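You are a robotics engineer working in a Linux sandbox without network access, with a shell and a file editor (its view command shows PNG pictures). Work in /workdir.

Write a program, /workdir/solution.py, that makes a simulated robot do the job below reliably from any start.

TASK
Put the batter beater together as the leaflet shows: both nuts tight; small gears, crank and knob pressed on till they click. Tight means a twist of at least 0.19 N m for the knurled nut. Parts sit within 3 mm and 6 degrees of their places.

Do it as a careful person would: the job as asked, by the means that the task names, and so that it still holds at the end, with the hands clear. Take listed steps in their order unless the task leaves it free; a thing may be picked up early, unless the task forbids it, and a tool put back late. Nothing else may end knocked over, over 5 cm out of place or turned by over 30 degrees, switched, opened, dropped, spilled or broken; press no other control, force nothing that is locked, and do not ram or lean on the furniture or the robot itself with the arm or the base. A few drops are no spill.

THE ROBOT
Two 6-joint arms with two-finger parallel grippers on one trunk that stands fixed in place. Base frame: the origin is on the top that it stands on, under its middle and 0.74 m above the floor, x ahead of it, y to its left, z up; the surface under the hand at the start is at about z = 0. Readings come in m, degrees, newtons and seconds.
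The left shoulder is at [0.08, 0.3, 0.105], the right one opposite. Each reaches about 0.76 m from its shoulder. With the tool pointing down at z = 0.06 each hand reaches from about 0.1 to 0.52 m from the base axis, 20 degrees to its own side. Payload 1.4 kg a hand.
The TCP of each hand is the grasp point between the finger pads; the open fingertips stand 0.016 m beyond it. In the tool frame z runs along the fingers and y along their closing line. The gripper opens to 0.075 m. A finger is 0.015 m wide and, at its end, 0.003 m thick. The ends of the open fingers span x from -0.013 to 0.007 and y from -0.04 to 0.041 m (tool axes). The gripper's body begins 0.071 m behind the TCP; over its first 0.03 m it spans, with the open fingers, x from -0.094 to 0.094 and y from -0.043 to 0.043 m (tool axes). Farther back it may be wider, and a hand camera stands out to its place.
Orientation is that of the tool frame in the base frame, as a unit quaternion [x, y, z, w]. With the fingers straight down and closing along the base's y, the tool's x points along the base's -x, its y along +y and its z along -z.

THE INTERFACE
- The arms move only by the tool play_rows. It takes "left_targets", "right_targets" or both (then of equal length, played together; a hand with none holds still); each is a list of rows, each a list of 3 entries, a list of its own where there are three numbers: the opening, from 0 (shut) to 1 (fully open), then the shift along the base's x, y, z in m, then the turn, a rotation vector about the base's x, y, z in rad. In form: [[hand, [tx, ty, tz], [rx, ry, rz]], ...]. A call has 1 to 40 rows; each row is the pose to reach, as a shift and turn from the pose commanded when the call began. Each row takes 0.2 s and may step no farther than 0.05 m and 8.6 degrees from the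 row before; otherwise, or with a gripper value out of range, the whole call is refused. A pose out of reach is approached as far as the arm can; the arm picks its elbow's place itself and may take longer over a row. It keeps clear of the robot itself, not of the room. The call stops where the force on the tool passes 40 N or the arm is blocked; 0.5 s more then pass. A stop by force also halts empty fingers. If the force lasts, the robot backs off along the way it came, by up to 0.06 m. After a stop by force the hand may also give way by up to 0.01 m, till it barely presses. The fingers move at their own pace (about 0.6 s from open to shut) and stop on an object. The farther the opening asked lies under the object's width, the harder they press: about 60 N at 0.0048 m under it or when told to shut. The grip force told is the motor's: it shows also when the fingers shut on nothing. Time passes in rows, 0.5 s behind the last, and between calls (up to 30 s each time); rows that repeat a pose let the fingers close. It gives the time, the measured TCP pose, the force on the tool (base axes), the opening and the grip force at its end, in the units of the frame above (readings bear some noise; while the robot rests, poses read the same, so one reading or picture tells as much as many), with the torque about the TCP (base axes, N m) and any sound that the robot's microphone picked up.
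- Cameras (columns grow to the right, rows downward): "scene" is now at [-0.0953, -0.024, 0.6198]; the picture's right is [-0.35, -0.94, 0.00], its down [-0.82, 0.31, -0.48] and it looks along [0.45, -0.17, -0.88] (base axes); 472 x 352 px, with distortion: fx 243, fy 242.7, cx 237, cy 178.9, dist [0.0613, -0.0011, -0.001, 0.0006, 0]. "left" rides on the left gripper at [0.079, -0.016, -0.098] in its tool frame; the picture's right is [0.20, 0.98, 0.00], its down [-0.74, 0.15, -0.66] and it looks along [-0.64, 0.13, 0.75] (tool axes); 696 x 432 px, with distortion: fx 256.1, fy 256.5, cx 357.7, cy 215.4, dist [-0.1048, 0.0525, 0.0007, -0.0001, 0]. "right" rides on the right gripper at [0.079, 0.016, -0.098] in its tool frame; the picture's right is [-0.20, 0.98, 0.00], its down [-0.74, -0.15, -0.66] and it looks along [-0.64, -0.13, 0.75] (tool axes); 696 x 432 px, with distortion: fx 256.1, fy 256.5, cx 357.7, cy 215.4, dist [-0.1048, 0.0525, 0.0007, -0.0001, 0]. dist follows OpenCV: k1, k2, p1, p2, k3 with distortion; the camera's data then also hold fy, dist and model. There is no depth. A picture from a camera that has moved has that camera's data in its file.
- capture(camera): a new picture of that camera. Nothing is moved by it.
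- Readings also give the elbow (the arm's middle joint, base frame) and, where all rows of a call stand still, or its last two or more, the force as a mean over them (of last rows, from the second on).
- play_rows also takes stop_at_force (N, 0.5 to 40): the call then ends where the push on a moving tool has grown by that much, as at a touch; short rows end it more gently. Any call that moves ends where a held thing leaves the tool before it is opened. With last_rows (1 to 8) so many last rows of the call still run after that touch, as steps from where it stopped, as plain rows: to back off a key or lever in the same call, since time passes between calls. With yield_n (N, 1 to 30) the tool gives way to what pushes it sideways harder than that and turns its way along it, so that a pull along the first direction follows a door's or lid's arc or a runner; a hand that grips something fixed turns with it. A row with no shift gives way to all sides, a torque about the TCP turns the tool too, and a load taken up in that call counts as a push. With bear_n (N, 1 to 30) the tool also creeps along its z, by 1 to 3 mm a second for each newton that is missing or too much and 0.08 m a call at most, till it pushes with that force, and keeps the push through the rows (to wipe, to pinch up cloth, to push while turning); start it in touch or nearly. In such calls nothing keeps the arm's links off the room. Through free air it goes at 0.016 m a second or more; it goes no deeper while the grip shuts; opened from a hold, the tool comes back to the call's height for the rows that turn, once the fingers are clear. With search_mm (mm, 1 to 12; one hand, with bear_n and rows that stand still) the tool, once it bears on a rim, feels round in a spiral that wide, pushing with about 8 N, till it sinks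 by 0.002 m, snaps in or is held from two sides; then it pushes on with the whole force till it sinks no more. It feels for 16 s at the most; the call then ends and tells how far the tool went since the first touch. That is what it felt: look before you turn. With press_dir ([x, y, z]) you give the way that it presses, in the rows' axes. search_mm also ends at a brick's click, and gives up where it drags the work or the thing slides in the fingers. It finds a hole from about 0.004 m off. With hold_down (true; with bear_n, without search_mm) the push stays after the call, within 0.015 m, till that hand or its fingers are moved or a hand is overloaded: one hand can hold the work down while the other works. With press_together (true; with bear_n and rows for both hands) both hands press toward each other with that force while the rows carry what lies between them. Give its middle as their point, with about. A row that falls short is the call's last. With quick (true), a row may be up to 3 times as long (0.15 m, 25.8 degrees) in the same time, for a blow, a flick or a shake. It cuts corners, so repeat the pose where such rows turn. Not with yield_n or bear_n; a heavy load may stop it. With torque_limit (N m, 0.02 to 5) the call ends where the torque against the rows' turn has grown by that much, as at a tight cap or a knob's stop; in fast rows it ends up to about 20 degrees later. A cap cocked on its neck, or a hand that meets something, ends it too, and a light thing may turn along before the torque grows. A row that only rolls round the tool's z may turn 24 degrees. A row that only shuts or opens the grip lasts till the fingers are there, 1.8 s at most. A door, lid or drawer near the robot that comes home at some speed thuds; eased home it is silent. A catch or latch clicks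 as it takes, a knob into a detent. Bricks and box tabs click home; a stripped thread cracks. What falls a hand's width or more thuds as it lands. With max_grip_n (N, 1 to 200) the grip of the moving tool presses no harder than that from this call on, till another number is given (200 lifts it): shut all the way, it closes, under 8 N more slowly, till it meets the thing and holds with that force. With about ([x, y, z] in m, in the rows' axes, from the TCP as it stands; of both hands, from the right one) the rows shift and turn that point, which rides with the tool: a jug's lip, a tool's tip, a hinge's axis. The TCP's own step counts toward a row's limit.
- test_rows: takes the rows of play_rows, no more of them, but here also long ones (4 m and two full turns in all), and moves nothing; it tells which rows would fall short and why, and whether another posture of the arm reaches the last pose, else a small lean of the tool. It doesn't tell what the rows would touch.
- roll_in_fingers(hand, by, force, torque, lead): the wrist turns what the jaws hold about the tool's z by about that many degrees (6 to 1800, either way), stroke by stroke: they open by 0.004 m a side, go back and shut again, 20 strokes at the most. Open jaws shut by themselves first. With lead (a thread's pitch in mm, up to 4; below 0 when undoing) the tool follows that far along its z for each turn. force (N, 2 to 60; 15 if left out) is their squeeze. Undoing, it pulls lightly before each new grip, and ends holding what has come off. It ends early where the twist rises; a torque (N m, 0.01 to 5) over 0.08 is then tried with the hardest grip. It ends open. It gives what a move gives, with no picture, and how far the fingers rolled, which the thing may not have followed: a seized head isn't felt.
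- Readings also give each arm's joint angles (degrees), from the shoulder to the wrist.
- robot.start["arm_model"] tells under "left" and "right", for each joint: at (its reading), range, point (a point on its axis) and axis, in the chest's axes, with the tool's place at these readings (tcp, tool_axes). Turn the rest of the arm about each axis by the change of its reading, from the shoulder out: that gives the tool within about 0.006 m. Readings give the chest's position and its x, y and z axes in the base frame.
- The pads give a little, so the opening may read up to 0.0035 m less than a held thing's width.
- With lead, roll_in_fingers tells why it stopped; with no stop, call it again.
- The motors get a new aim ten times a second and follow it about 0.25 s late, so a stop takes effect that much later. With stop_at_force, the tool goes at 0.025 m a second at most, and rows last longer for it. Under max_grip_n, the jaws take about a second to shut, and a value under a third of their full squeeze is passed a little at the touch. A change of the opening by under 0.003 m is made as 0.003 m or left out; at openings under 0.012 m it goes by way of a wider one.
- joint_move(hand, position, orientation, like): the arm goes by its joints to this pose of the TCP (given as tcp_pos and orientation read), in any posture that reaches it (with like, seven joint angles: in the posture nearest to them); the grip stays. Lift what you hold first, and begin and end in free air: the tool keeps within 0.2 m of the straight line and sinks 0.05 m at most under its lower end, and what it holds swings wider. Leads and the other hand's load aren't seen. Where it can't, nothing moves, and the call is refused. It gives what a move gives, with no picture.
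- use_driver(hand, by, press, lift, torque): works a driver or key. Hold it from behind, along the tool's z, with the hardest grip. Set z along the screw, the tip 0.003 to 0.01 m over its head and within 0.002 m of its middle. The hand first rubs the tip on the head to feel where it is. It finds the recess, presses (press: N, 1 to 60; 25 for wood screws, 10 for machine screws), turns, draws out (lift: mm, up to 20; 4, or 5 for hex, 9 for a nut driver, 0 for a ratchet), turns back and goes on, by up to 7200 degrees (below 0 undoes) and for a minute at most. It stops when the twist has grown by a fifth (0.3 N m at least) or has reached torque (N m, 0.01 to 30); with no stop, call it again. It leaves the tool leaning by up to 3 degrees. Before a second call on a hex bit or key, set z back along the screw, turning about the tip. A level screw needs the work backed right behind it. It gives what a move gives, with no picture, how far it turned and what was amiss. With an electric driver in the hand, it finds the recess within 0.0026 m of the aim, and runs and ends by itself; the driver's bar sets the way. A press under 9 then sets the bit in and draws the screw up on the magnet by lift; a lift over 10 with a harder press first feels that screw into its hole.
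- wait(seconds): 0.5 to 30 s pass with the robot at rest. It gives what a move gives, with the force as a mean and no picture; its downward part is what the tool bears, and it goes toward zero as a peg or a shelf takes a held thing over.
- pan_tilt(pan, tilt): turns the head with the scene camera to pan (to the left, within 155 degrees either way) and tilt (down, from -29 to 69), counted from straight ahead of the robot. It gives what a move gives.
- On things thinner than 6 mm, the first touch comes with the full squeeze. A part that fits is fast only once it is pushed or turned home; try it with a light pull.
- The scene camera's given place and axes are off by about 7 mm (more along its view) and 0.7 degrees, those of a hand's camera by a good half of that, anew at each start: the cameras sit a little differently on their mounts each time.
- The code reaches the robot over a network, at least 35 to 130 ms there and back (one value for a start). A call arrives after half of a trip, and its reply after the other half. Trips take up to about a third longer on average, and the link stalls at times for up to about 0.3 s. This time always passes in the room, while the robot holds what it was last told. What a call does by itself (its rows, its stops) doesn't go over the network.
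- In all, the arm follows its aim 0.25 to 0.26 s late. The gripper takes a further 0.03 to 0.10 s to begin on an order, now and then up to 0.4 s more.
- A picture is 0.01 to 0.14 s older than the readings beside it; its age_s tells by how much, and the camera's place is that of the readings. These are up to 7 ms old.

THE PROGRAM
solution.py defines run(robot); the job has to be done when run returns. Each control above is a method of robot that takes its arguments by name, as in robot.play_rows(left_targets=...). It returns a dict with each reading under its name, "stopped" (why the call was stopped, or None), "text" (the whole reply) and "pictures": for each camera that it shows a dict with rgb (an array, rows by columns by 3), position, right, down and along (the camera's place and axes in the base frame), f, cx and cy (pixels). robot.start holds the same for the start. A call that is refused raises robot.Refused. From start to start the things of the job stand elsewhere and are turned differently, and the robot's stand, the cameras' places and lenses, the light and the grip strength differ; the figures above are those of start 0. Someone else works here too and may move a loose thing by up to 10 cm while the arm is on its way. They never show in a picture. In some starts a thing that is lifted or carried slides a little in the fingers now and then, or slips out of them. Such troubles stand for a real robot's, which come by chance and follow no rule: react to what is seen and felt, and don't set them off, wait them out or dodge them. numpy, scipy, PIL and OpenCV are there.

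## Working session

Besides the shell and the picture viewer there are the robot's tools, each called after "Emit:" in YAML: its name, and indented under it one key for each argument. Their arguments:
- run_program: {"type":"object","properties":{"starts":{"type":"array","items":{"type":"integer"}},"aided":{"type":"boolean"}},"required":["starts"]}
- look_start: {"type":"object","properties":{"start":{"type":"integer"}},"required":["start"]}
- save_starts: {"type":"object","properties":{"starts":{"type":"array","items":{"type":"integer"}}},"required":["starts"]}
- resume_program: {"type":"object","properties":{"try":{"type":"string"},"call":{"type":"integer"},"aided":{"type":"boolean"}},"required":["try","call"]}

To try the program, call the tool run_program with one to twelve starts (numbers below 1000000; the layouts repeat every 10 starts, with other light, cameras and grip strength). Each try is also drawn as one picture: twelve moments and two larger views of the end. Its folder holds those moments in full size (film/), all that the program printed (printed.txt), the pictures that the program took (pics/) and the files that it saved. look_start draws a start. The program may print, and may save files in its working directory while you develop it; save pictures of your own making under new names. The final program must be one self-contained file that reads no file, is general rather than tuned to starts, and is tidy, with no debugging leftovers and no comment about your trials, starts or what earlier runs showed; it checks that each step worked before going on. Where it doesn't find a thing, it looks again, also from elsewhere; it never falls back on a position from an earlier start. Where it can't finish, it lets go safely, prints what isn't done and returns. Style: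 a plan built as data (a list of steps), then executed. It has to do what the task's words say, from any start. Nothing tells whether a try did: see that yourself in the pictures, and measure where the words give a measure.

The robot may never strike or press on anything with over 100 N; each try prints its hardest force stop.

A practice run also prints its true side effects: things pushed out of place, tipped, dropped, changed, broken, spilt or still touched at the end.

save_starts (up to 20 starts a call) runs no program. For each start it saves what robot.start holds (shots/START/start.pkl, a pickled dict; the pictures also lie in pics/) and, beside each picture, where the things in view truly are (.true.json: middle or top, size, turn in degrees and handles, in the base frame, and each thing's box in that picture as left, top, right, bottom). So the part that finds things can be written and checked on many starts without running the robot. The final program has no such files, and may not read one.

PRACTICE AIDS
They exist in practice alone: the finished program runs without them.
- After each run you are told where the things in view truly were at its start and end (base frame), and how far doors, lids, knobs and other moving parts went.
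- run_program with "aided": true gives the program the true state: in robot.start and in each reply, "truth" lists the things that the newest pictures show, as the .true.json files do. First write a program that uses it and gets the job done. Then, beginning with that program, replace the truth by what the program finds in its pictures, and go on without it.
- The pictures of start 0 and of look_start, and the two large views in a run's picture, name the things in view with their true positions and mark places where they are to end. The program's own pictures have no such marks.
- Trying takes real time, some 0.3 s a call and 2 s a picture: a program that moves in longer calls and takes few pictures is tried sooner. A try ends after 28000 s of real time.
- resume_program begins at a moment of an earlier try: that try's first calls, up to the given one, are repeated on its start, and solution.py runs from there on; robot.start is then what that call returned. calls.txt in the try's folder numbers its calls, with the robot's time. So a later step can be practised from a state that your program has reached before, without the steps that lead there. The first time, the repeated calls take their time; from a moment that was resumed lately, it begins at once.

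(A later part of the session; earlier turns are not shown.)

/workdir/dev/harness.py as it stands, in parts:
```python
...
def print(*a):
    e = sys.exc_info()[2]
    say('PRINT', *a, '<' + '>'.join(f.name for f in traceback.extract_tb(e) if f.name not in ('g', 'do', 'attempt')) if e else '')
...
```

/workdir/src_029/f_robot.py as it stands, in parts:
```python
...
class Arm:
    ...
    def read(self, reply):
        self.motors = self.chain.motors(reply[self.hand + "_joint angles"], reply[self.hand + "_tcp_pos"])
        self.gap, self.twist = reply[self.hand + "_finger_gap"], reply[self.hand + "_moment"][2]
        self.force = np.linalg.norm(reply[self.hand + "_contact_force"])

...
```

```bash
cd /workdir; cat src/e_calibration.py src/g_room.py
```

```text
# ---------------------------------------------------------------- calibration

class Landmarks:
    """Features matched between pairs of pictures, which tie the cameras' poses together."""

    def __init__(self, pictures, masks):
        sift = cv2.SIFT_create(900, contrastThreshold=0.02, enable_precise_upscale=True)
        self.rays, marks, self.pairs = [], [], []
        for picture, mask in zip(pictures, masks):
            points, found = sift.detectAndCompute(cv2.cvtColor(picture.rgb, cv2.COLOR_RGB2GRAY), np.uint8(~mask))
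            found = np.ones((1, 128), np.float32) if found is None else found
            self.rays.append(unit(picture.rays([point.pt for point in points] or [(0, 0)])))
            marks.append(np.sqrt(found / np.maximum(found.sum(axis=1, keepdims=True), 1)))
        for first, second in itertools.combinations(range(len(pictures)), 2):
            alike = marks[first] @ marks[second].T
            here, there = np.arange(len(alike)), alike.argmax(axis=1)
            best, mutual = alike[here, there], alike.argmax(axis=0)[there] == here
            alike[here, there] = 0
            good = mutual & (1 - best < 0.6 * (1 - alike.max(axis=1)))
            if good.sum() >= 10:
                self.pairs.append((first, second, here[good], there[good]))
        self.blur = 1.0
        self.agreeing = np.zeros(len(pictures))

    def crossing(self, pair, cameras):
        """For a pair's matches: both rays, the line between the cameras, and how far the rays miss, in pixels."""
        first, second, here, there = pair
        a, b = self.rays[first][here] @ cameras[first][:3, :3].T, self.rays[second][there] @ cameras[second][:3, :3].T
        between = cameras[second][:3, 3] - cameras[first][:3, 3]
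        scale = 256 / np.sqrt(np.sum(np.cross(between, a) ** 2 + np.cross(between, b) ** 2, axis=1) + 1e-5)
        return a, b, between, scale, np.cross(a, b) @ between * scale

    def __call__(self, fit):
        """Information and pull for a fit whose first views are these pictures."""
        cameras, twists = zip(*(fit.evaluate(frame) for _, frame in fit.views))
        twists = np.vstack([np.vstack([twist[:3] + np.cross(twist[3:].T, camera[:3, 3]).T, twist[3:]])
                            for camera, twist in zip(cameras, twists)])
        information, pull = np.zeros((len(twists), len(twists))), np.zeros(len(twists))
        self.agreeing[:] = 0
        for pair in self.pairs:
            a, b, between, scale, miss = self.crossing(pair, cameras)
            normal = np.cross(a, b)
            normal -= np.outer(normal @ unit(between), unit(between))
            slope = np.c_[-normal, np.cross(a, np.cross(b, between)), normal, np.cross(b, np.cross(between, a))]
            slope *= scale[:, None]
            weight = 0.3 / (self.blur ** 2 * (1 + (miss / self.blur) ** 2) ** 2) / np.sqrt(1 + len(miss) / 40)
            index = (6 * np.array(pair[:2])[:, None] + np.arange(6)).ravel()
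            information[np.ix_(index, index)] += (slope.T * weight) @ slope
            pull[index] -= slope.T @ (weight * miss)
            self.agreeing[list(pair[:2])] += np.sum(np.abs(miss) < 1)
        return twists.T @ information @ twists, twists.T @ pull

    def points(self, cameras):
        """Places in the room on which several pairs of pictures agree."""
        votes = {}
        for pair in self.pairs:
            a, b, between, _, miss = self.crossing(pair, cameras)
            normal = np.cross(a, b)
            depth = np.sum(np.cross(between, b) * normal, axis=1) / (np.sum(normal ** 2, axis=1) + 1e-9)
            good = (np.abs(miss) < 1) & (depth > 0.1) & (angle_between(a, b) > 12 * DEG)
            places = cameras[pair[0]][:3, 3] + depth[:, None] * a
            for here, there, place in zip(pair[2][good], pair[3][good], places[good]):
                votes.setdefault((pair[0], here), []).append(place)
                votes.setdefault((pair[1], there), []).append(place)
        found = [np.median(places, axis=0) for places in votes.values()
                 if len(places) > 1 and np.std(places, axis=0).max() < 3 * MM]
        return np.reshape(found, (-1, 3))


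def arm_frame(chain, q, errors):
    """The tool's frame for a fit, with some loose factors at each joint."""
    frame = [chain.base]
    for axis, link, angle, loose in zip(JOINT_AXES, LINKS, chain.true_angles(q), errors):
        frame += [turns(axis, angle), *loose, link]
    return frame


class Calibration(Fit):
    """Finds the arms' joint offsets, their cameras' mounts and the table's plane from a round of pictures."""

    def __init__(self, chains, pictures):
        super().__init__()
        self.chains, self.frames = chains, {}
        self.stance = [shift(0.35 * X), self.loose([0, 0, 3 * MM, 1 * DEG, 1 * DEG, 0]), shift(-0.35 * X)]
        self.feet = {hand: [*self.stance, chains[hand].base, self.loose([0.5 * MM] * 3 + [0.1 * DEG] * 2 + [0])] for hand in HANDS}
        self.offsets = {hand: [self.loose(2.5 * DEG, joint) for joint in range(6)] for hand in HANDS}
        self.sags = {hand: [self.loose(0.02 * DEG + 0.4 * SAG[joint], joint) for joint in range(6)] for hand in HANDS}
        self.mounts = {hand: [chains[hand].mount, self.loose([3 * MM, 3 * MM, 5 * MM] + [0.35 * DEG] * 3)] for hand in HANDS}
        for picture in pictures:
            if picture.camera not in HANDS:
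                self.view(picture, [*self.stance, picture.pose, self.loose([10 * MM] * 3 + [1.2 * DEG] * 3)])
                continue
            hand, q = picture.camera, picture.joints[picture.camera]
            errors = [(offset, (sag[0] * torque, sag[1]), self.loose(PLAY[joint], joint))
                      for joint, (offset, sag, torque) in enumerate(zip(self.offsets[hand], self.sags[hand], gravity(q)))]
            tool = self.feet[hand] + arm_frame(chains[hand], q, errors)[1:]
            self.view(picture, tool + self.mounts[hand])
            self.thing(gripper(picture.gaps[hand]), tool, 0.3, [picture])
        self.landmarks = Landmarks(pictures, [picture.covered(robot_solids(chains, picture), 14) for picture in pictures])

    def by_landmarks(self):
        """Ties the pictures to each other, and each hand's camera to its fingers."""
        for self.landmarks.blur in np.geomspace(40, 0.7, 14):
            self.refine([], (1,), self.landmarks)
        for hand in HANDS:
            fingers = [number for number, thing in enumerate(self.things) if thing[3][0].camera == hand]
            self.refine(fingers, (9, 5, 3), self.landmarks)
        self.refine(None, (3, 2, 1.5), self.landmarks)
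        self.apply()

    def level_by(self, thing):
        """Tips the base frame so that a thing stands level on the table."""
        level = shift(*thing.pose[:2, 3], 0) @ turns(2, heading(thing.pose[:3, 0]))
        self.stance[0][:] = level @ inv(thing.pose) @ self.stance[0]
        thing.pose = level
        self.apply()

    def by_things(self, things):
        """Ties the pictures to things that were found; those that stand level give the table's plane."""
        for thing in things:
            if thing not in self.frames:
                self.frames[thing] = thing.loosely(self, 2 * MM)
                self.thing(thing.shape, self.frames[thing], 0.5)
        self.refine(None, (4, 3, 2, 1.5), self.landmarks)
        for thing, frame in self.frames.items():
            thing.pose = self.pose(frame)
        self.apply()

    def apply(self):
        """Hands what is known so far to the arms and the pictures."""
        for hand, chain in self.chains.items():
            chain.base, chain.mount = self.pose(self.feet[hand]), self.pose(self.mounts[hand])
            chain.offsets = np.array([self.motion(offset).sum() for offset in self.offsets[hand]])
            chain.sag = SAG + [self.motion(sag).sum() for sag in self.sags[hand]]
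        for picture, frame in self.views:
            picture.pose = self.pose(frame)
            picture.blockers = robot_solids(self.chains, picture)


# ---------------------------------------------------------------- the room, and keeping clear of it

MAST = [(max(0.02 - 0.37 * z, -0.11), 0, z, 0.048 if z < 0.08 else 0.04) for z in np.arange(0.03, 0.7, 0.035)]
FEET = [(0.066, side * y, 0.04, 0.038) for side in (1, -1) for y in (0.22, 0.26, 0.3, 0.34, 0.38)]
BODY = np.array(MAST + FEET)
PARKED = (-60, -35, 105, 75, 0, 0)
HANDS_APART = 0.015
PASSING = 0.025
FARTHEST = 0.645
LEVELS = np.array([0, 7.9, 17]) * MM


class Thing:
    """A thing in the room: lying loose, held in a hand, or in its place in the beater."""

    def __init__(self, kind, pose):
        self.kind, self.shape, self.pose = kind, SHAPES[kind], pose
        self.grip = self.base = self.seat = None

    @property
    def middle(self):
        return carry(self.pose, self.shape.middle)

    @property
    def cloud(self):
        return carry(self.pose, self.shape.cloud)

    def squared(self):
        """The pose that stands squarely on the table, the board or the plates' rest, if the thing about does."""
        up = Z * np.sign(self.pose[2, 2])
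        pose = shift(self.middle) @ turn(np.cross(self.pose[:3, 2], up)) @ shift(-self.middle) @ self.pose
        pose[:3, :3] = Rotation.align_vectors([up, pose[:3, 0]], [Z, X], [np.inf, 1])[0].as_matrix()
        lowest = min(carry(pose, self.shape.cloud)[:, 2].min(), pose[2, 3])
        pose[2, 3] += min(LEVELS - lowest, key=abs)
        change = (carry(pose, self.shape.cloud) - self.cloud)[:, 2]
        return pose if np.ptp(change) < 4.5 * MM and abs(change.mean()) < 3.6 * MM else None

    def loosely(self, fit, spread):
        """The thing's frame for a fit: free to slide, and also to tip unless it stands squarely."""
        pose, swing = self.squared(), spread / self.shape.radius
        spreads = [spread] * 3 + [swing] * 3 if pose is None else [spread, spread, 0.2 * MM, 0, 0, swing]
        return [shift(self.middle), fit.loose(spreads), shift(-self.middle) @ (self.pose if pose is None else pose)]

    def overlaps(self, other):
        """Whether two things that were found would fill the same place."""
        if other.grip is not None or "board" in (self.kind, other.kind):
            return False
        smaller, larger = sorted((self, other), key=lambda thing: thing.shape.radius)
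        return np.mean(cKDTree(larger.cloud).query(smaller.cloud)[0] < 4 * MM) > 0.3


class Room:
    """What is known to stand on the table. While things are looked for, all room up to some height counts as taken."""

    def __init__(self, rig):
        self.rig, self.things, self.clutter = rig, [], np.zeros((0, 3))
        self.unseen, self.far_side, self.rng = 0.175, 0.57, np.random.default_rng(0)
        self.missed = []

    def first(self, kind):
        return next((thing for thing in self.things if thing.kind == kind), None)

    def lacks(self, kind):
        return LOOKS[kind].count - sum(thing.kind == kind for thing in self.things)

    def loose(self, kind):
        return [thing for thing in self.things if thing.kind == kind and thing.base is None]

    def credit(self, thing):
        """Below 1 where a thing of this kind was looked for in vain before, or where no hand could take it."""
        vain = sum(other.kind == thing.kind and np.linalg.norm(other.middle - thing.middle) < 0.02 for other in self.missed)
        return 0.75 ** (vain + (thing.middle[0] > FARTHEST))

    def floor(self, points):
        """Height of the table or the parts board under some points."""
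        heights = np.zeros(points.shape[:-1])
        board = self.first("board")
        if board:
            inside = np.abs(carry(inv(board.pose), points)[..., :2]) < board.shape.cloud[:, :2].max(axis=0)
            heights[inside.all(axis=-1)] = LEVELS[1]
        return heights

    def resting(self, shape, pose):
        """The pose raised or lowered till the shape touches the floor."""
        points = carry(pose, shape.cloud)
        return shift(0, 0, (self.floor(points) - points[:, 2]).max()) @ pose

    def space(self, arm, without=(), parked=False):
        """The free space for an arm without some things, with the other arm where it is or parked."""
        clouds = [thing.cloud for thing in self.things if thing.grip is None and thing not in without]
        other = self.rig.other(arm)
        return Space(self, arm, np.vstack(clouds + [self.clutter, [(9, 9, 9)]]), other.mirrored(PARKED) if parked else other.q)


def room_between(ours, theirs):
    """For each posture: the least distance from the spheres round an arm to some others, each as middles and radii."""
    distances = cdist(ours[0].reshape(-1, 3), theirs[0]) - theirs[1]
    return (distances.min(axis=1).reshape(len(ours[0]), -1) - ours[1]).min(axis=1)


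class Space:
    """Tells how far an arm stays from everything else, and finds it a way.

    The robot refuses to come near itself by its own reckoning of where its arms are, so that counts beside the truth.
    """

    def __init__(self, room, arm, cloud, other):
        self.room, self.arm, self.tree, self.extra = room, arm, cKDTree(cloud), 5 * MM
        self.other = {True: np.zeros((0, 4)), False: BODY}
        self.keep_from(other)

    def keep_from(self, q):
        """Takes up the room that the other arm needs at a joint vector."""
        other = self.room.rig.other(self.arm)
        for truly, frames in ((True, other.chain.frames(q)), (False, other.chain.read_frames(q))):
            middles, radii, links = arm_spheres(frames, other.gap, other.carried, True)
            self.other[truly] = np.vstack([self.other[truly], np.c_[middles, radii + truly * (links == 6) * HANDS_APART]])

    def margins(self, q, gap, load=None):
        """For each joint vector, the room left above the floor and the room left to all else.

        A load is given as points in the tool's frame.
        """
        if not len(q):
            return np.zeros((2, 0))
        frames, wide = self.arm.chain.frames(q), []
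        for truly, others in self.other.items():
            middles, radii, links = arm_spheres(frames if truly else self.arm.chain.read_frames(q), gap, load, True)
            far = links > (0 if truly else 1)
            wide.append(room_between((middles[:, far], radii[far]), (others[:, :3], others[:, 3])))
        hand, trunk = links == 6, links < 2
        folded = np.linalg.norm(middles[:, hand, None] - middles[:, None, trunk], axis=-1) - radii[hand, None] - radii[trunk]
        wide = np.min([*wide, folded.min(axis=(1, 2))], axis=0) - self.extra
        middles, radii, links = arm_spheres(frames, gap, load)
        nearest = np.minimum(self.tree.query(middles[:, links > 0], distance_upper_bound=0.075)[0],
                             self.room.far_side - middles[:, links > 0, 0]) - radii[links > 0]
        low = middles[:, links > 1, 2] - np.maximum(self.room.floor(middles[:, links > 1]), self.room.unseen) - radii[links > 1]
        return np.minimum([low.min(axis=1), np.minimum(wide, nearest.min(axis=1))], 0.035)

    def clearance(self, q, load=None):
        """Room left round the arm for each joint vector; negative also where it is out of reach."""
        result, reached = np.full(len(q), -1.0), slack(q) > 0
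        result[reached] = self.margins(q[reached], self.arm.gap, load).min(axis=0)
        return result

    def way(self, goal):
        """Joint vectors that lead from where the arm is to a goal, passing things at a safe distance."""
        arm, rng = self.arm, self.room.rng
        load, ends = arm.carried, np.array([arm.q, goal])
        tips, snug = arm.chain.tool(ends)[:, :3, 3], self.clearance(ends, load=load) - 3 * MM

        def spare(q):
            away = cdist(arm.chain.tool(q)[:, :3, 3], tips)
            return self.clearance(q, load=load) - np.minimum((snug + 0.15 * away).min(axis=1), PASSING)

        def passable(start, end):
            count = 3 + int(np.abs(end - start) @ REACHES / 0.015)
            line = np.linspace(start, end, count)[1:-1]
            return all((spare(line[first::4]) >= 0).all() for first in range(min(4, len(line))))

        if passable(*ends):
            return [goal]
        raised = [q + np.array([0, -back, 0, -tip, 0, 0]) * DEG for q in ends for back in (6, 14, 25, 40) for tip in (0, 25)]
        around = np.array(raised)[rng.integers(len(raised), size=150)]
        blend = rng.random((150, 6)) * (rng.random((150, 6)) < 0.5)
        around += blend * (around[::-1] - around) + rng.standard_normal((150, 6)) * np.array([12, 12, 15, 15, 15, 20]) * DEG
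        nodes = np.vstack([raised, around])
        nodes = np.vstack([ends, nodes[spare(nodes) > 3 * MM][:70]])
        costs = cdist(nodes * (REACHES + 0.1), nodes * (REACHES + 0.1)) + 0.03
        costs[0, 1], proven = np.inf, set()
        for _ in range(400):
            lengths, before = dijkstra(costs, indices=0, return_predecessors=True)
            if np.isinf(lengths[1]):
                break
            route = [1]
            while route[0]:
                route.insert(0, before[route[0]])
            for leg in set(zip(route, route[1:])) - proven:
                if not passable(*nodes[list(leg)]):
                    costs[leg] = np.inf
                    break
                proven.add(leg)
            else:
                return list(nodes[route[1:]])
        return None
```

```bash
cd /workdir; cat src/h_finding.py src/j_looking.py
```

```text
# ---------------------------------------------------------------- finding things on the table

CELL = 2 * MM
TABLE = ((0.04, -0.72), (0.68, 0.64))


def table_grid(region, height, cell):
    grid = np.meshgrid(*(np.arange(low, high, cell) for low, high in zip(*region)), [height], indexing="ij")
    return np.stack(grid, axis=-1)[:, :, 0]


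def table_features(picture):
    """For each pixel: its colour against the table's, and how near it is to an edge; nothing where the robot is."""
    logs = np.log(cv2.GaussianBlur(picture.rgb.astype(np.float32), (0, 0), 0.7) + 4)
    colours = np.dstack([logs.mean(axis=2), logs[..., 0] - logs[..., 1], logs[..., 2] - logs[..., 1]])
    softer = np.log(np.exp(logs) + 8)
    slope = np.sqrt(sum(cv2.Scharr(softer, -1, dx, 1 - dx) ** 2 for dx in (0, 1)).sum(axis=2)) / 32
    features = np.dstack([colours, cv2.GaussianBlur(np.clip((slope - 0.02) / 0.06, 0, 1), (0, 0), 1.5)])
    features[picture.covered(picture.blockers, 8)] = np.nan
    pixels = picture.project(table_grid(((0.08, -0.65), (0.6, 0.5)), 0, 0.008).reshape(-1, 3))
    seen = sample(features, pixels[picture.shows(pixels)])[:, :3]
    seen = seen[(np.abs(seen[:, 1:] - [-0.11, 0.03]) < 0.13).all(axis=1)]
    if len(seen) < 100:
        return np.full_like(features, np.nan)
    table = np.median(seen, axis=0)
    for _ in range(5):
        table = np.average(seen, axis=0, weights=np.exp(-0.5 * np.sum(((seen - table) / [0.4, 0.03, 0.03]) ** 2, axis=1)))
    return features - np.float32([*table, 0])


def likeness(colours, colour):
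    """From 0 to 1: how much these colours are like the given one."""
    spread = 0.045 + 0.25 * np.linalg.norm(colour[1:]) + 0.3 * (colour[0] < -1)
    return np.exp(-0.5 * np.sum(((colours[..., :3] - colour) / [0.4, spread, spread]) ** 2, axis=-1))


def presence(features, look):
    """From 0 to 1: how much these features speak for a thing with that look."""
    coloured = 0 if look.colour is None else likeness(features, look.colour)
    metallic = np.exp(-np.maximum(np.abs(features[..., 1:3] - [0.15, -0.12]).max(axis=-1) - 0.25, 0) / 0.15)
    glint = np.maximum(features[..., 3], np.clip((features[..., 0] - 0.1) / 0.2, 0, 1) * (features[..., 1] > 0.04))
    return np.float32(np.maximum(coloured, look.shiny * metallic * glint))


def opened(image, width):
    """An image without its bright patches that are less than so many cells wide."""
    return cv2.morphologyEx(np.float32(image), cv2.MORPH_OPEN, cv2.getStructuringElement(cv2.MORPH_ELLIPSE, (width, width)))


def bulky(bare):
    """The cells of a view from above that belong to something much larger than a small part."""
    return ndimage.binary_dilation(opened(ndimage.binary_closing(bare < 0.5, iterations=2), 27), iterations=2)


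def within(grid, points, distance):
    """The cells of a view from above that are no farther than a distance from one of some points."""
    return cKDTree(points[:, :2]).query(grid[..., :2], distance_upper_bound=distance)[0] < 1


def footprint(points):
    """Filters that average over a patch shaped like these points from above, and over a border round it."""
    reach = int(np.abs(points[:, :2]).max() / CELL) + 9
    patch = np.zeros((2 * reach + 1,) * 2, bool)
    patch[tuple((points[:, :2] / CELL).round().astype(int).T + reach)] = True
    patch = ndimage.binary_closing(patch, np.ones((3, 3)))
    gap = ndimage.distance_transform_edt(~patch)
    border = (gap > 2) & (gap < 8)
    return np.float32(patch / patch.sum()), np.float32(border / border.sum())


class Search:
    """Looks for things in a set of pictures whose poses are known."""

    def __init__(self, room, pictures):
        self.room, self.pictures, self.top_views = room, pictures, {}
        for picture in pictures:
            if picture.features is None:
                picture.features = table_features(picture)

    def features_at(self, points):
        """What most pictures show at some points of the room."""
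        stack = np.full((len(self.pictures),) + points.shape[:-1] + (4,), np.nan, np.float32)
        for layer, picture in zip(stack, self.pictures):
            pixels, sight = picture.project(points), picture.pose[:3, 3] - points
            seen = picture.shows(pixels) & (sight[..., 2] > 0.33 * np.linalg.norm(sight, axis=-1))
            layer[seen] = sample(picture.features, pixels[seen])
        count = np.isfinite(stack).sum(axis=0)
        stack.sort(axis=0)
        return np.nan_to_num(np.take_along_axis(stack, (count * [0.49, 0.49, 0.49, 0.3]).astype(int)[None], 0)[0]) * (count > 1)

    def top_view(self, height):
        if height not in self.top_views:
            strips = np.array_split(table_grid(TABLE, height, CELL), 8)
            self.top_views[height] = np.vstack([self.features_at(strip) for strip in strips])
        return self.top_views[height]

    def bareness(self, features, points):
        """From 0 to 1: how much features seen at some points look like the bare table or board."""
        table = likeness(features * np.float32([0.5, 1, 1, 1]), np.zeros(3))
        return np.maximum(table, likeness(features, LOOKS["board"].colour) * (self.room.floor(points) > 0))

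    def hints(self, kind, perch):
        """Places where the view from above suggests a kind of thing, so high above the floor: some rough poses for each."""
        look, shape = LOOKS[kind], SHAPES[kind]
        grid, view = table_grid(TABLE, look.seen_at + perch, CELL), self.top_view(look.seen_at + perch)
        signs = presence(np.dstack([view[..., :3], opened(view[..., 3], 7)]), look)
        if kind == "pot":
            signs = np.maximum(view[..., 3], likeness(view, np.array(BLACK)))
        bare = self.bareness(view, grid)
        known = np.vstack([thing.cloud for thing in self.room.things if thing.kind != "board" and thing.grip is None] + [(9, 9, 0)])
        under, level = (known[:, 2] < perch + 5 * MM) & (perch > 0), known[:, 2] < look.seen_at + perch + 0.03
        if kind in SMALL:
            signs[bulky(bare) & ~within(grid, known[under], 0.04)] = 0
        taken = within(grid, known[level & ~under], 5 * MM)
        signs[taken], bare[taken] = 0, 0.7
        against = np.float32((1 if kind == "pot" else 0.5) * signs + (0.4 if kind in SMALL else 0.2) * (1 - bare))
        answers, upper = [], shape.cloud[shape.cloud[:, 2] > look.seen_at - 15 * MM]
        for rest in look.rests:
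            count = 48 if kind in LARGE else 1 if shape.is_round and abs(rest[2, 2]) > 0.99 else 24
            poses = turns(2, np.arange(count) * 2 * np.pi / count) @ rest @ shift(-shape.middle)
            strengths = np.empty((count, *signs.shape), np.float32)
            for strength, (patch, border) in zip(strengths, (footprint(carry(pose, upper)) for pose in poses)):
                strength[:] = cv2.filter2D(signs, -1, patch, borderType=cv2.BORDER_CONSTANT) - cv2.filter2D(against, -1, border)
            answers.append((poses, strengths))
        best = np.max([strengths.max(axis=0) for _, strengths in answers], axis=0)
        for _ in range(24 if look.shiny else 5):
            if best.max() < 0.1:
                return
            apart = np.linalg.norm(grid - grid.reshape(-1, 3)[best.argmax()], axis=-1)
            near, guesses = apart < np.clip(0.35 * shape.radius, 0.008, 0.016), []
            for poses, strengths in answers:
                chosen = np.argsort(-strengths[:, near].max(axis=1))[:1 if kind in LARGE else 3]
                if kind == "small gear":
                    chosen = np.arange(0, len(poses), 2)
                for k in np.union1d(chosen, (chosen + len(poses) // 2) % len(poses)):
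                    guesses.append(shift(grid[near][strengths[k, near].argmax()] * [1, 1, 0]) @ poses[k])
            yield guesses
            best[apart < max(0.6 * shape.radius, 0.02)] = 0

    def best_views(self, point, count=8):
        """The pictures that show a point from nearest."""
        clear = [picture for picture in self.pictures if picture.shows(picture.project(point), 10)
                 and not hidden(picture.pose[:3, 3], point[None], picture.blockers)[0]]
        return sorted(clear, key=lambda picture: np.linalg.norm(picture.pose[:3, 3] - point))[:count]

    def trial(self, kind, pose, pictures, spread):
        """A fit of one thing that may move about its middle by the spreads given."""
        fit, middle = Fit(), carry(pose, SHAPES[kind].middle)
        for picture in pictures:
            fit.view(picture, [picture.pose])
        fit.thing(SHAPES[kind], [shift(middle), fit.loose(spread), shift(-middle) @ pose])
        for thing in self.room.things:
            if thing.kind in ("pot", "stand") and thing.grip is None:
                fit.thing(thing.shape, [thing.pose])
        return fit

    def examine(self, kind, poses, perch):
        """Fits a thing's outline from each of some rough poses, about so high above the floor; gives the best one's merit and pose."""
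        look, shape = LOOKS[kind], SHAPES[kind]
        lever = max(shape.radius, 0.02)
        spread = [4 * MM, 4 * MM, 2 * MM, 2 * MM / lever, 2 * MM / lever, 4 * MM / lever]
        if kind in SMALL and np.ptp(self.room.floor(carry(poses[0], shape.cloud))) > 0:
            poses, spread[3:5] = poses[:1] + poses, [4.5 * MM / lever] * 2
        if perch:
            spread[2:5] = [5 * MM] + [min(9 * MM / lever, 12 * DEG)] * 2
        if not self.room.things:
            spread = [4 * MM, 4 * MM, 5 * MM, 1 * DEG, 1 * DEG, 2 * DEG]
        pictures = self.best_views(carry(poses[0], shape.middle) * [1, 1, 0] + (look.seen_at + perch) * Z)
        if len(pictures) < 2:
            return 0.0, poses[0]
        fits = [self.trial(kind, shift((perch + rest) * Z) @ self.room.resting(shape, pose), pictures, spread)
                for pose in poses for rest in look.perches]
        scores = [fit.seek([0], np.arange(6), self.room.rng, 3000 if perch else 1500 if number < 2 else 600) for number, fit in enumerate(fits)]
        results = []
        for fit in (fits[k] for k in np.union1d(np.argsort(scores)[-3:], 0)):
            fit = self.trial(kind, fit.pose(fit.things[0][1]), pictures, 1.5 * np.array(spread))
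            if kind in DETAILS:
                fit.seek_detail(0, DETAILS[kind], np.arange(6), self.room.rng)
            fit.refine([0], (3, 2, 1.5))
            support, mass = fit.support(0)
            results.append((support * mass / (mass + 25), fit.pose(fit.things[0][1])))
        support, pose = max(results, key=lambda result: result[0])
        present = presence(self.features_at(carry(pose, shape.sparse)), look).mean()
        return support / DETAILS.get(kind, look).outline * min(0.5 + present, 1) * (0.8 if perch else 1), pose

    def find(self, kinds, perches=(0,)):
        """Adds the things of these kinds that the room still lacks, the clearest first; they may lie at some heights."""
        found = []
        for kind in filter(self.room.lacks, kinds):
            clear = []
            for poses, perch in ((poses, perch) for perch in perches for poses in self.hints(kind, perch)):
                merit, pose = self.examine(kind, poses, perch)
                thing = Thing(kind, pose)
                found.append((merit, thing))
                if merit * self.room.credit(thing) > 0.92 and not any(map(thing.overlaps, clear)):
                    clear.append(thing)
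                if len(clear) == self.room.lacks(kind):
                    break
        for merit, thing in sorted(found, key=lambda entry: -entry[0] * self.room.credit(entry[1])):
            if merit * self.room.credit(thing) ** 0.5 > 0.55 and self.room.lacks(thing.kind) and not any(map(thing.overlaps, self.room.things)):
                self.room.things.append(thing)

    def clutter(self, landmarks):
        """Points on all that stands on the table besides the things that were found."""
        grid, view = table_grid(TABLE, 12 * MM, CELL), self.top_view(12 * MM)
        taken = (bulky(self.bareness(view, grid)) & (self.room.floor(grid) == 0))[::3, ::3]
        feet, brown = grid[::3, ::3][taken] * [1, 1, 0], likeness(view, LOOKS["board"].colour)[::3, ::3][taken] > 0.4
        apart = cKDTree(np.vstack([thing.cloud[:, :2] for thing in self.room.things])).query(feet[:, :2])[0]
        sheet = leaflet_plane(landmarks)
        rise = (feet[:, 0] - sheet[0] - sheet[1] * feet[:, 1]) / sheet[2]
        slopes = [feet + height * Z + (height - rise)[:, None] * sheet[2] * X for height in np.arange(0, 0.28, 0.007)]
        leaflets = np.vstack([slope[(rise > 0.05) & (rise < 0.08)] for slope in slopes] + [(feet + rise[:, None] * Z)[(rise > 0) & (apart > 0.045)]])
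        columns = feet[(apart > 0.03) & (rise < -0.02), None] + np.arange(0.02, 0.11, 0.01)[:, None] * Z
        free = np.zeros(columns.shape[:2])
        for picture in self.pictures:
            bare = np.maximum(likeness(picture.features * np.float32([0.5, 1, 1, 1]), np.zeros(3)),
                              likeness(picture.features, LOOKS["board"].colour))
            free += sample(opened(bare > 0.5, 5), picture.project(columns)) > 0.5
        return thinned(np.vstack([feet[brown & (rise < 0)] + LEVELS[1] * Z, leaflets, columns[free < 2]]), 6 * MM)


def leaflet_plane(landmarks):
    """The leaning leaflets' face as a, b and c in x = a + b y + c z."""
    high = landmarks[(landmarks[:, 2] > 0.03) & (landmarks[:, 0] > 0.45)]
    if len(high) < 30:
        return np.array([9, 0, 1])
    terms, weights = np.c_[np.ones(len(high)), high[:, 1:]], np.ones(len(high))
    for spread in np.geomspace(0.03, 0.002, 8):
        plane = np.linalg.lstsq(terms * weights[:, None], high[:, 0] * weights, rcond=None)[0]
        weights = 1 / (1 + ((terms @ plane - high[:, 0]) / spread) ** 2)
    return plane


# ---------------------------------------------------------------- looking closely

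SWING = 15 * DEG


class Glance(Fit):
    """Fresh pictures from the hands' cameras, fitted to a few things of which the place is about known."""

    def __init__(self, rig, pictures, focus):
        super().__init__()
        self.rig, self.focus = rig, cKDTree(focus)
        self.tools, self.unknowns, self.frames, self.numbers = {}, {}, {}, {}
        for picture in pictures:
            chain, first = rig.chains[picture.camera], len(self.x)
            errors = [[self.loose(3 * play, joint)] for joint, play in enumerate(PLAY)]
            tool = arm_frame(chain, picture.joints[picture.camera], errors) + [self.loose([0.7 * MM] * 3 + [0.1 * DEG] * 3)]
            self.tools[picture.camera], self.unknowns[picture] = tool, np.arange(first, len(self.x))
            self.view(picture, tool + [chain.mount])

    def copy(self):
        twin = copy.copy(self)
        for name in ("x", "things", "frames", "unknowns", "numbers"):
            setattr(twin, name, getattr(self, name).copy())
        return twin

    def attention(self, points):
        return 0.15 + 1 / (1 + (self.focus.query(points)[0] / 0.035) ** 2)

    def add(self, thing, frame, about, spread):
        """Adds a thing whose frame may move by some spreads about a pose in it."""
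        factor = self.loose(spread)
        self.frames[thing], self.unknowns[thing] = frame + [about, factor, inv(about)], factor[1]
        self.numbers[thing] = self.thing(thing.shape, self.frames[thing])

    def add_built(self, built):
        """Adds the beater as far as it is built, and sets each picture right by it."""
        stand = built[0]
        self.add(stand, [stand.pose], np.eye(4), [1.5 * MM, 1.5 * MM, 0.3 * MM, 0.1 * DEG, 0.1 * DEG, 0.7 * DEG])
        for thing in built[1:]:
            tilt = min(0.6 * MM / thing.shape.radius, 1.2 * DEG)
            self.add_seated(thing, thing.base, thing.seat, [0.4 * MM] * 3 + [tilt] * 3)
        views, rng = self.views, np.random.default_rng(0)
        for view in views:
            self.views, unknowns = [view], self.unknowns[view[0]]
            for tries, width in ((1500, 1.5), (4500, 4)):
                if self.seek([self.numbers[thing] for thing in built], unknowns, rng, tries, width) > 0.2:
                    break
                self.x[unknowns] = 0
        self.views = views
        self.refine(None, (3,))
        self.swing(built[-1])

    def add_seated(self, thing, base, seat, spread):
        """Adds a thing that sits on the pins of another."""
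        swing = 0 if thing.shape.is_round else SWING if thing.kind == "crank" else spread[5]
        self.add(thing, self.frames[base] + [seat], np.eye(4), [*spread[:5], swing])

    def swing(self, thing):
        """Turns a thing that is a seated crank to where it shows best, for it is free to swing."""
        if thing.kind == "crank":
            index, clearness = self.unknowns[thing][-1], {}
            for self.x[index] in self.x[index] + np.arange(-45, 46) * DEG / SWING:
                clearness[self.x[index]] = self.clearness(thing) - 0.1 * abs(self.x[index]) ** 0.5
            self.x[index] = max(clearness, key=clearness.get)

    def add_held(self, arm, doubt):
        """Adds what an arm holds; it can slide and turn mainly between the fingers' faces, and most readily downward."""
        thing, grasp = arm.load, arm.grasp
        swing = doubt * min(1 * MM / thing.shape.radius + 0.7 * DEG, 1.6 * DEG)
        spreads = np.diag([0.7 * doubt * MM, 0.4 * MM, 0.7 * doubt * MM, swing / 2, swing, swing / 2])
        self.add(thing, self.tools[arm.hand] + [thing.grip], inv(thing.grip) @ shift(grasp.touch),
                 np.c_[spreads, np.r_[2.5 * MM * arm.tool[2, :3] * (X + Z), 0, 0, 0]])

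    def add_lying(self, thing, doubt):
        """Adds a thing that lies about where it was seen before."""
        lever = max(thing.shape.radius, 0.015)
        swing = 0 if thing.shape.is_round and abs(thing.pose[2, 2]) > 0.99 else doubt / lever
        self.add(thing, [thing.pose], inv(thing.pose) @ shift(thing.middle), [doubt, doubt, 0.5 * MM] + [0.5 * MM / lever] * 2 + [swing])

    def locate(self, thing):
        """Fits everything, this thing with a wider search; tells how clearly it shows, with 1 as usual."""
        number, unknowns = self.numbers[thing], self.unknowns[thing]
        if thing.kind in DETAILS:
            self.seek_detail(number, DETAILS[thing.kind], unknowns, np.random.default_rng(0))
        else:
            self.seek([number], unknowns, np.random.default_rng(0))
        self.refine(None, (3, 2, 1.5))
        return self.clearness(thing)

    def best(self, thing, trials):
        """Locates a thing in several ways, each a handicap and a function that adds it; gives the best clearness and fit."""
        results = []
        for handicap, add in trials:
            fit = self.copy()
            add(fit)
            results.append((fit.locate(thing) - handicap, fit))
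            if results[-1][0] > 1.15:
                break
        return max(results, key=lambda result: result[0])

    def clearness(self, thing):
        number = self.numbers[thing]
        support, mass = self.support(number)
        return support * mass / (mass + 8) / (LOOKS if self.things[number][0] is thing.shape else DETAILS)[thing.kind].outline

    def update(self, things):
        """Hands the fitted poses to some things; the crank may have swung on its shaft."""
        for thing in things:
            thing.pose = self.where(thing)
            if thing.kind == "crank" and thing.base:
                thing.seat = thing.seat @ turns(2, rotation_of(inv(self.where(thing.base) @ thing.seat) @ thing.pose)[2])

    def where(self, thing, arm=None):
        """A thing's pose; with an arm, as that arm has to take it in order to meet the thing."""
        pose = self.pose(self.frames[thing])
        return pose if arm is None else arm.tool @ inv(self.pose(self.tools[arm.hand])) @ pose
```

```bash
cd /workdir; ls runs | tail -60 | tr '\n' ' '; echo; for r in runs/02[4-9]_start*; do [ -f $r/log.txt ] && grep -E "PRINT" $r/log.txt | grep -E "press|click" | sed "s|^|$(basename $r) |" | cut -c1-170; done
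```

```text
012_start0 012_start1 013_start0 013_start1 014_start0 015_start0 015_start1 015_start2 016_start0 017_start1 018_start0 018_start1 018_start2 018_start3 018_start7 018_start8 018_start9 019_start1 020_start1 021_start1 022_start1 023_start1 024_start10 024_start11 024_start12 024_start13 024_start14 024_start15 024_start16 024_start17 024_start18 024_start19 025_start0 025_start1 026_start0 026_start1 027_start20 027_start22 027_start23 027_start24 027_start25 027_start26 027_start28 027_start29 028_start30 028_start31 028_start32 028_start34 028_start35 028_start36 028_start37 028_start39 029_start40 029_start41 029_start42 029_start43 029_start44 029_start45 029_start46 029_start47 
024_start10 [248 t520 r1387] PRINT first small gear: the first small gear does not click <fasten>press
024_start13 [309 t750 r1915] PRINT second small gear: the second small gear does not click <fasten>press
024_start14 [375 t944 r2201] PRINT first small gear: the right arm was stopped: stopped in row 4 (right hand): the arm was blocked; the commanded pose is now the measured
024_start16 [895 t2141 r4768] PRINT crank: the left arm was stopped: stopped in row 4 (left hand): the force on the tool passed its limit at 40 N (the readings are from a
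024_start16 [989 t2336 r5144] PRINT knob: the knob does not click <fasten>press
024_start17 [824 t1808 r4213] PRINT knob: the right arm was stopped: stopped in row 4 (right hand): the arm was blocked; the commanded pose is now the measured one <faste
024_start18 [289 t638 r1517] PRINT second small gear: the right arm was stopped: stopped in row 4 (right hand): the arm was blocked; the commanded pose is now the measure
024_start19 [592 t1478 r3321] PRINT second small gear: the right arm was stopped: stopped in row 4 (right hand): the arm was blocked; the commanded pose is now the measur
027_start23 [950 t1744 r2400] PRINT knob: the right arm was stopped: stopped in row 4 (right hand): the arm was blocked; the commanded pose is now the measured one <put_o
027_start28 [297 t566 r1025] PRINT second small gear: the right arm was stopped: stopped in row 4 (right hand): the arm was blocked; the commanded pose is now the measure
029_start44 [948 t1952 r4819] PRINT knob: the right arm was stopped: stopped in row 4 (right hand): the arm was blocked; the commanded pose is now the measured one <put_o
029_start44 [982 t2018 r5017] PRINT knob: the knob does not click <fasten>press
029_start44 [1012 t2074 r5159] PRINT knob: the knob does not click <fasten>press
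029_start44 [1045 t2138 r5381] PRINT knob: the knob does not click <fasten>press
029_start47 [852 t1632 r4046] PRINT knob: the right arm was stopped: stopped in row 4 (right hand): the arm was blocked; the commanded pose is now the measured one <put_o
```

```bash
cd /workdir; python3 - <<'EOF'
import re,glob
for f in sorted(glob.glob('runs/02[5-9]_start*/log.txt')):
    L=open(f).read().splitlines()
    take=None; pushes=[]; out=[]
    for l in L:
        m=re.search(r'TAKE (.*?) (left|right) p(-?\d+) w([\d.]+)',l)
        if m: take=m.groups(); pushes=[]
        m=re.search(r'push \[.*?(-?\d+)\.\] \(\) moved .*F \[(.*?)\] M \[(.*?)\]',l)
        if m:
            c=-int(m.group(1)); F=eval(m.group(2)); M=eval(m.group(3))
            if c>2: pushes.append((c,F,M))
            elif pushes and take and take[0]=='knob':
                c,F,M=pushes[-1]
                out.append(f"{take[1][0]}p{take[2]}w{take[3][:2]} c{c} F{F[2]:.0f} side{(F[0]**2+F[1]**2)**.5:.0f} M{(M[0]**2+M[1]**2)**.5:.2f}")
                pushes=[]
    if out: print(f.split('/')[1], ' | '.join(out))
EOF
```

```text
027_start20 rp90w25 c17 F16 side4 M0.14
027_start22 rp70w25 c26 F23 side1 M0.46
027_start23 rp60w25 c20 F16 side4 M0.41 | lp20w25 c26 F23 side1 M0.35
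027_start26 rp-40w25 c17 F14 side1 M0.19
027_start28 lp50w25 c32 F27 side4 M0.80
027_start29 lp30w25 c29 F24 side2 M0.52
029_start40 rp20w25 c29 F25 side2 M0.15
029_start41 rp-50w25 c20 F18 side1 M0.26
029_start42 rp70w25 c17 F15 side2 M0.24
029_start43 rp60w25 c17 F14 side2 M0.23
029_start44 rp70w25 c17 F15 side1 M0.43 | lp20w25 c41 F29 side5 M0.74 | lp30w25 c29 F19 side4 M0.60 | lp20w25 c38 F27 side3 M0.51 | lp40w25 c5 F4 side1 M0.22
029_start45 rp-50w25 c26 F22 side3 M0.04
029_start46 rp-40w25 c29 F25 side2 M0.19
029_start47 rp50w25 c14 F12 side1 M0.07 | lp20w25 c5 F6 side2 M0.19
```

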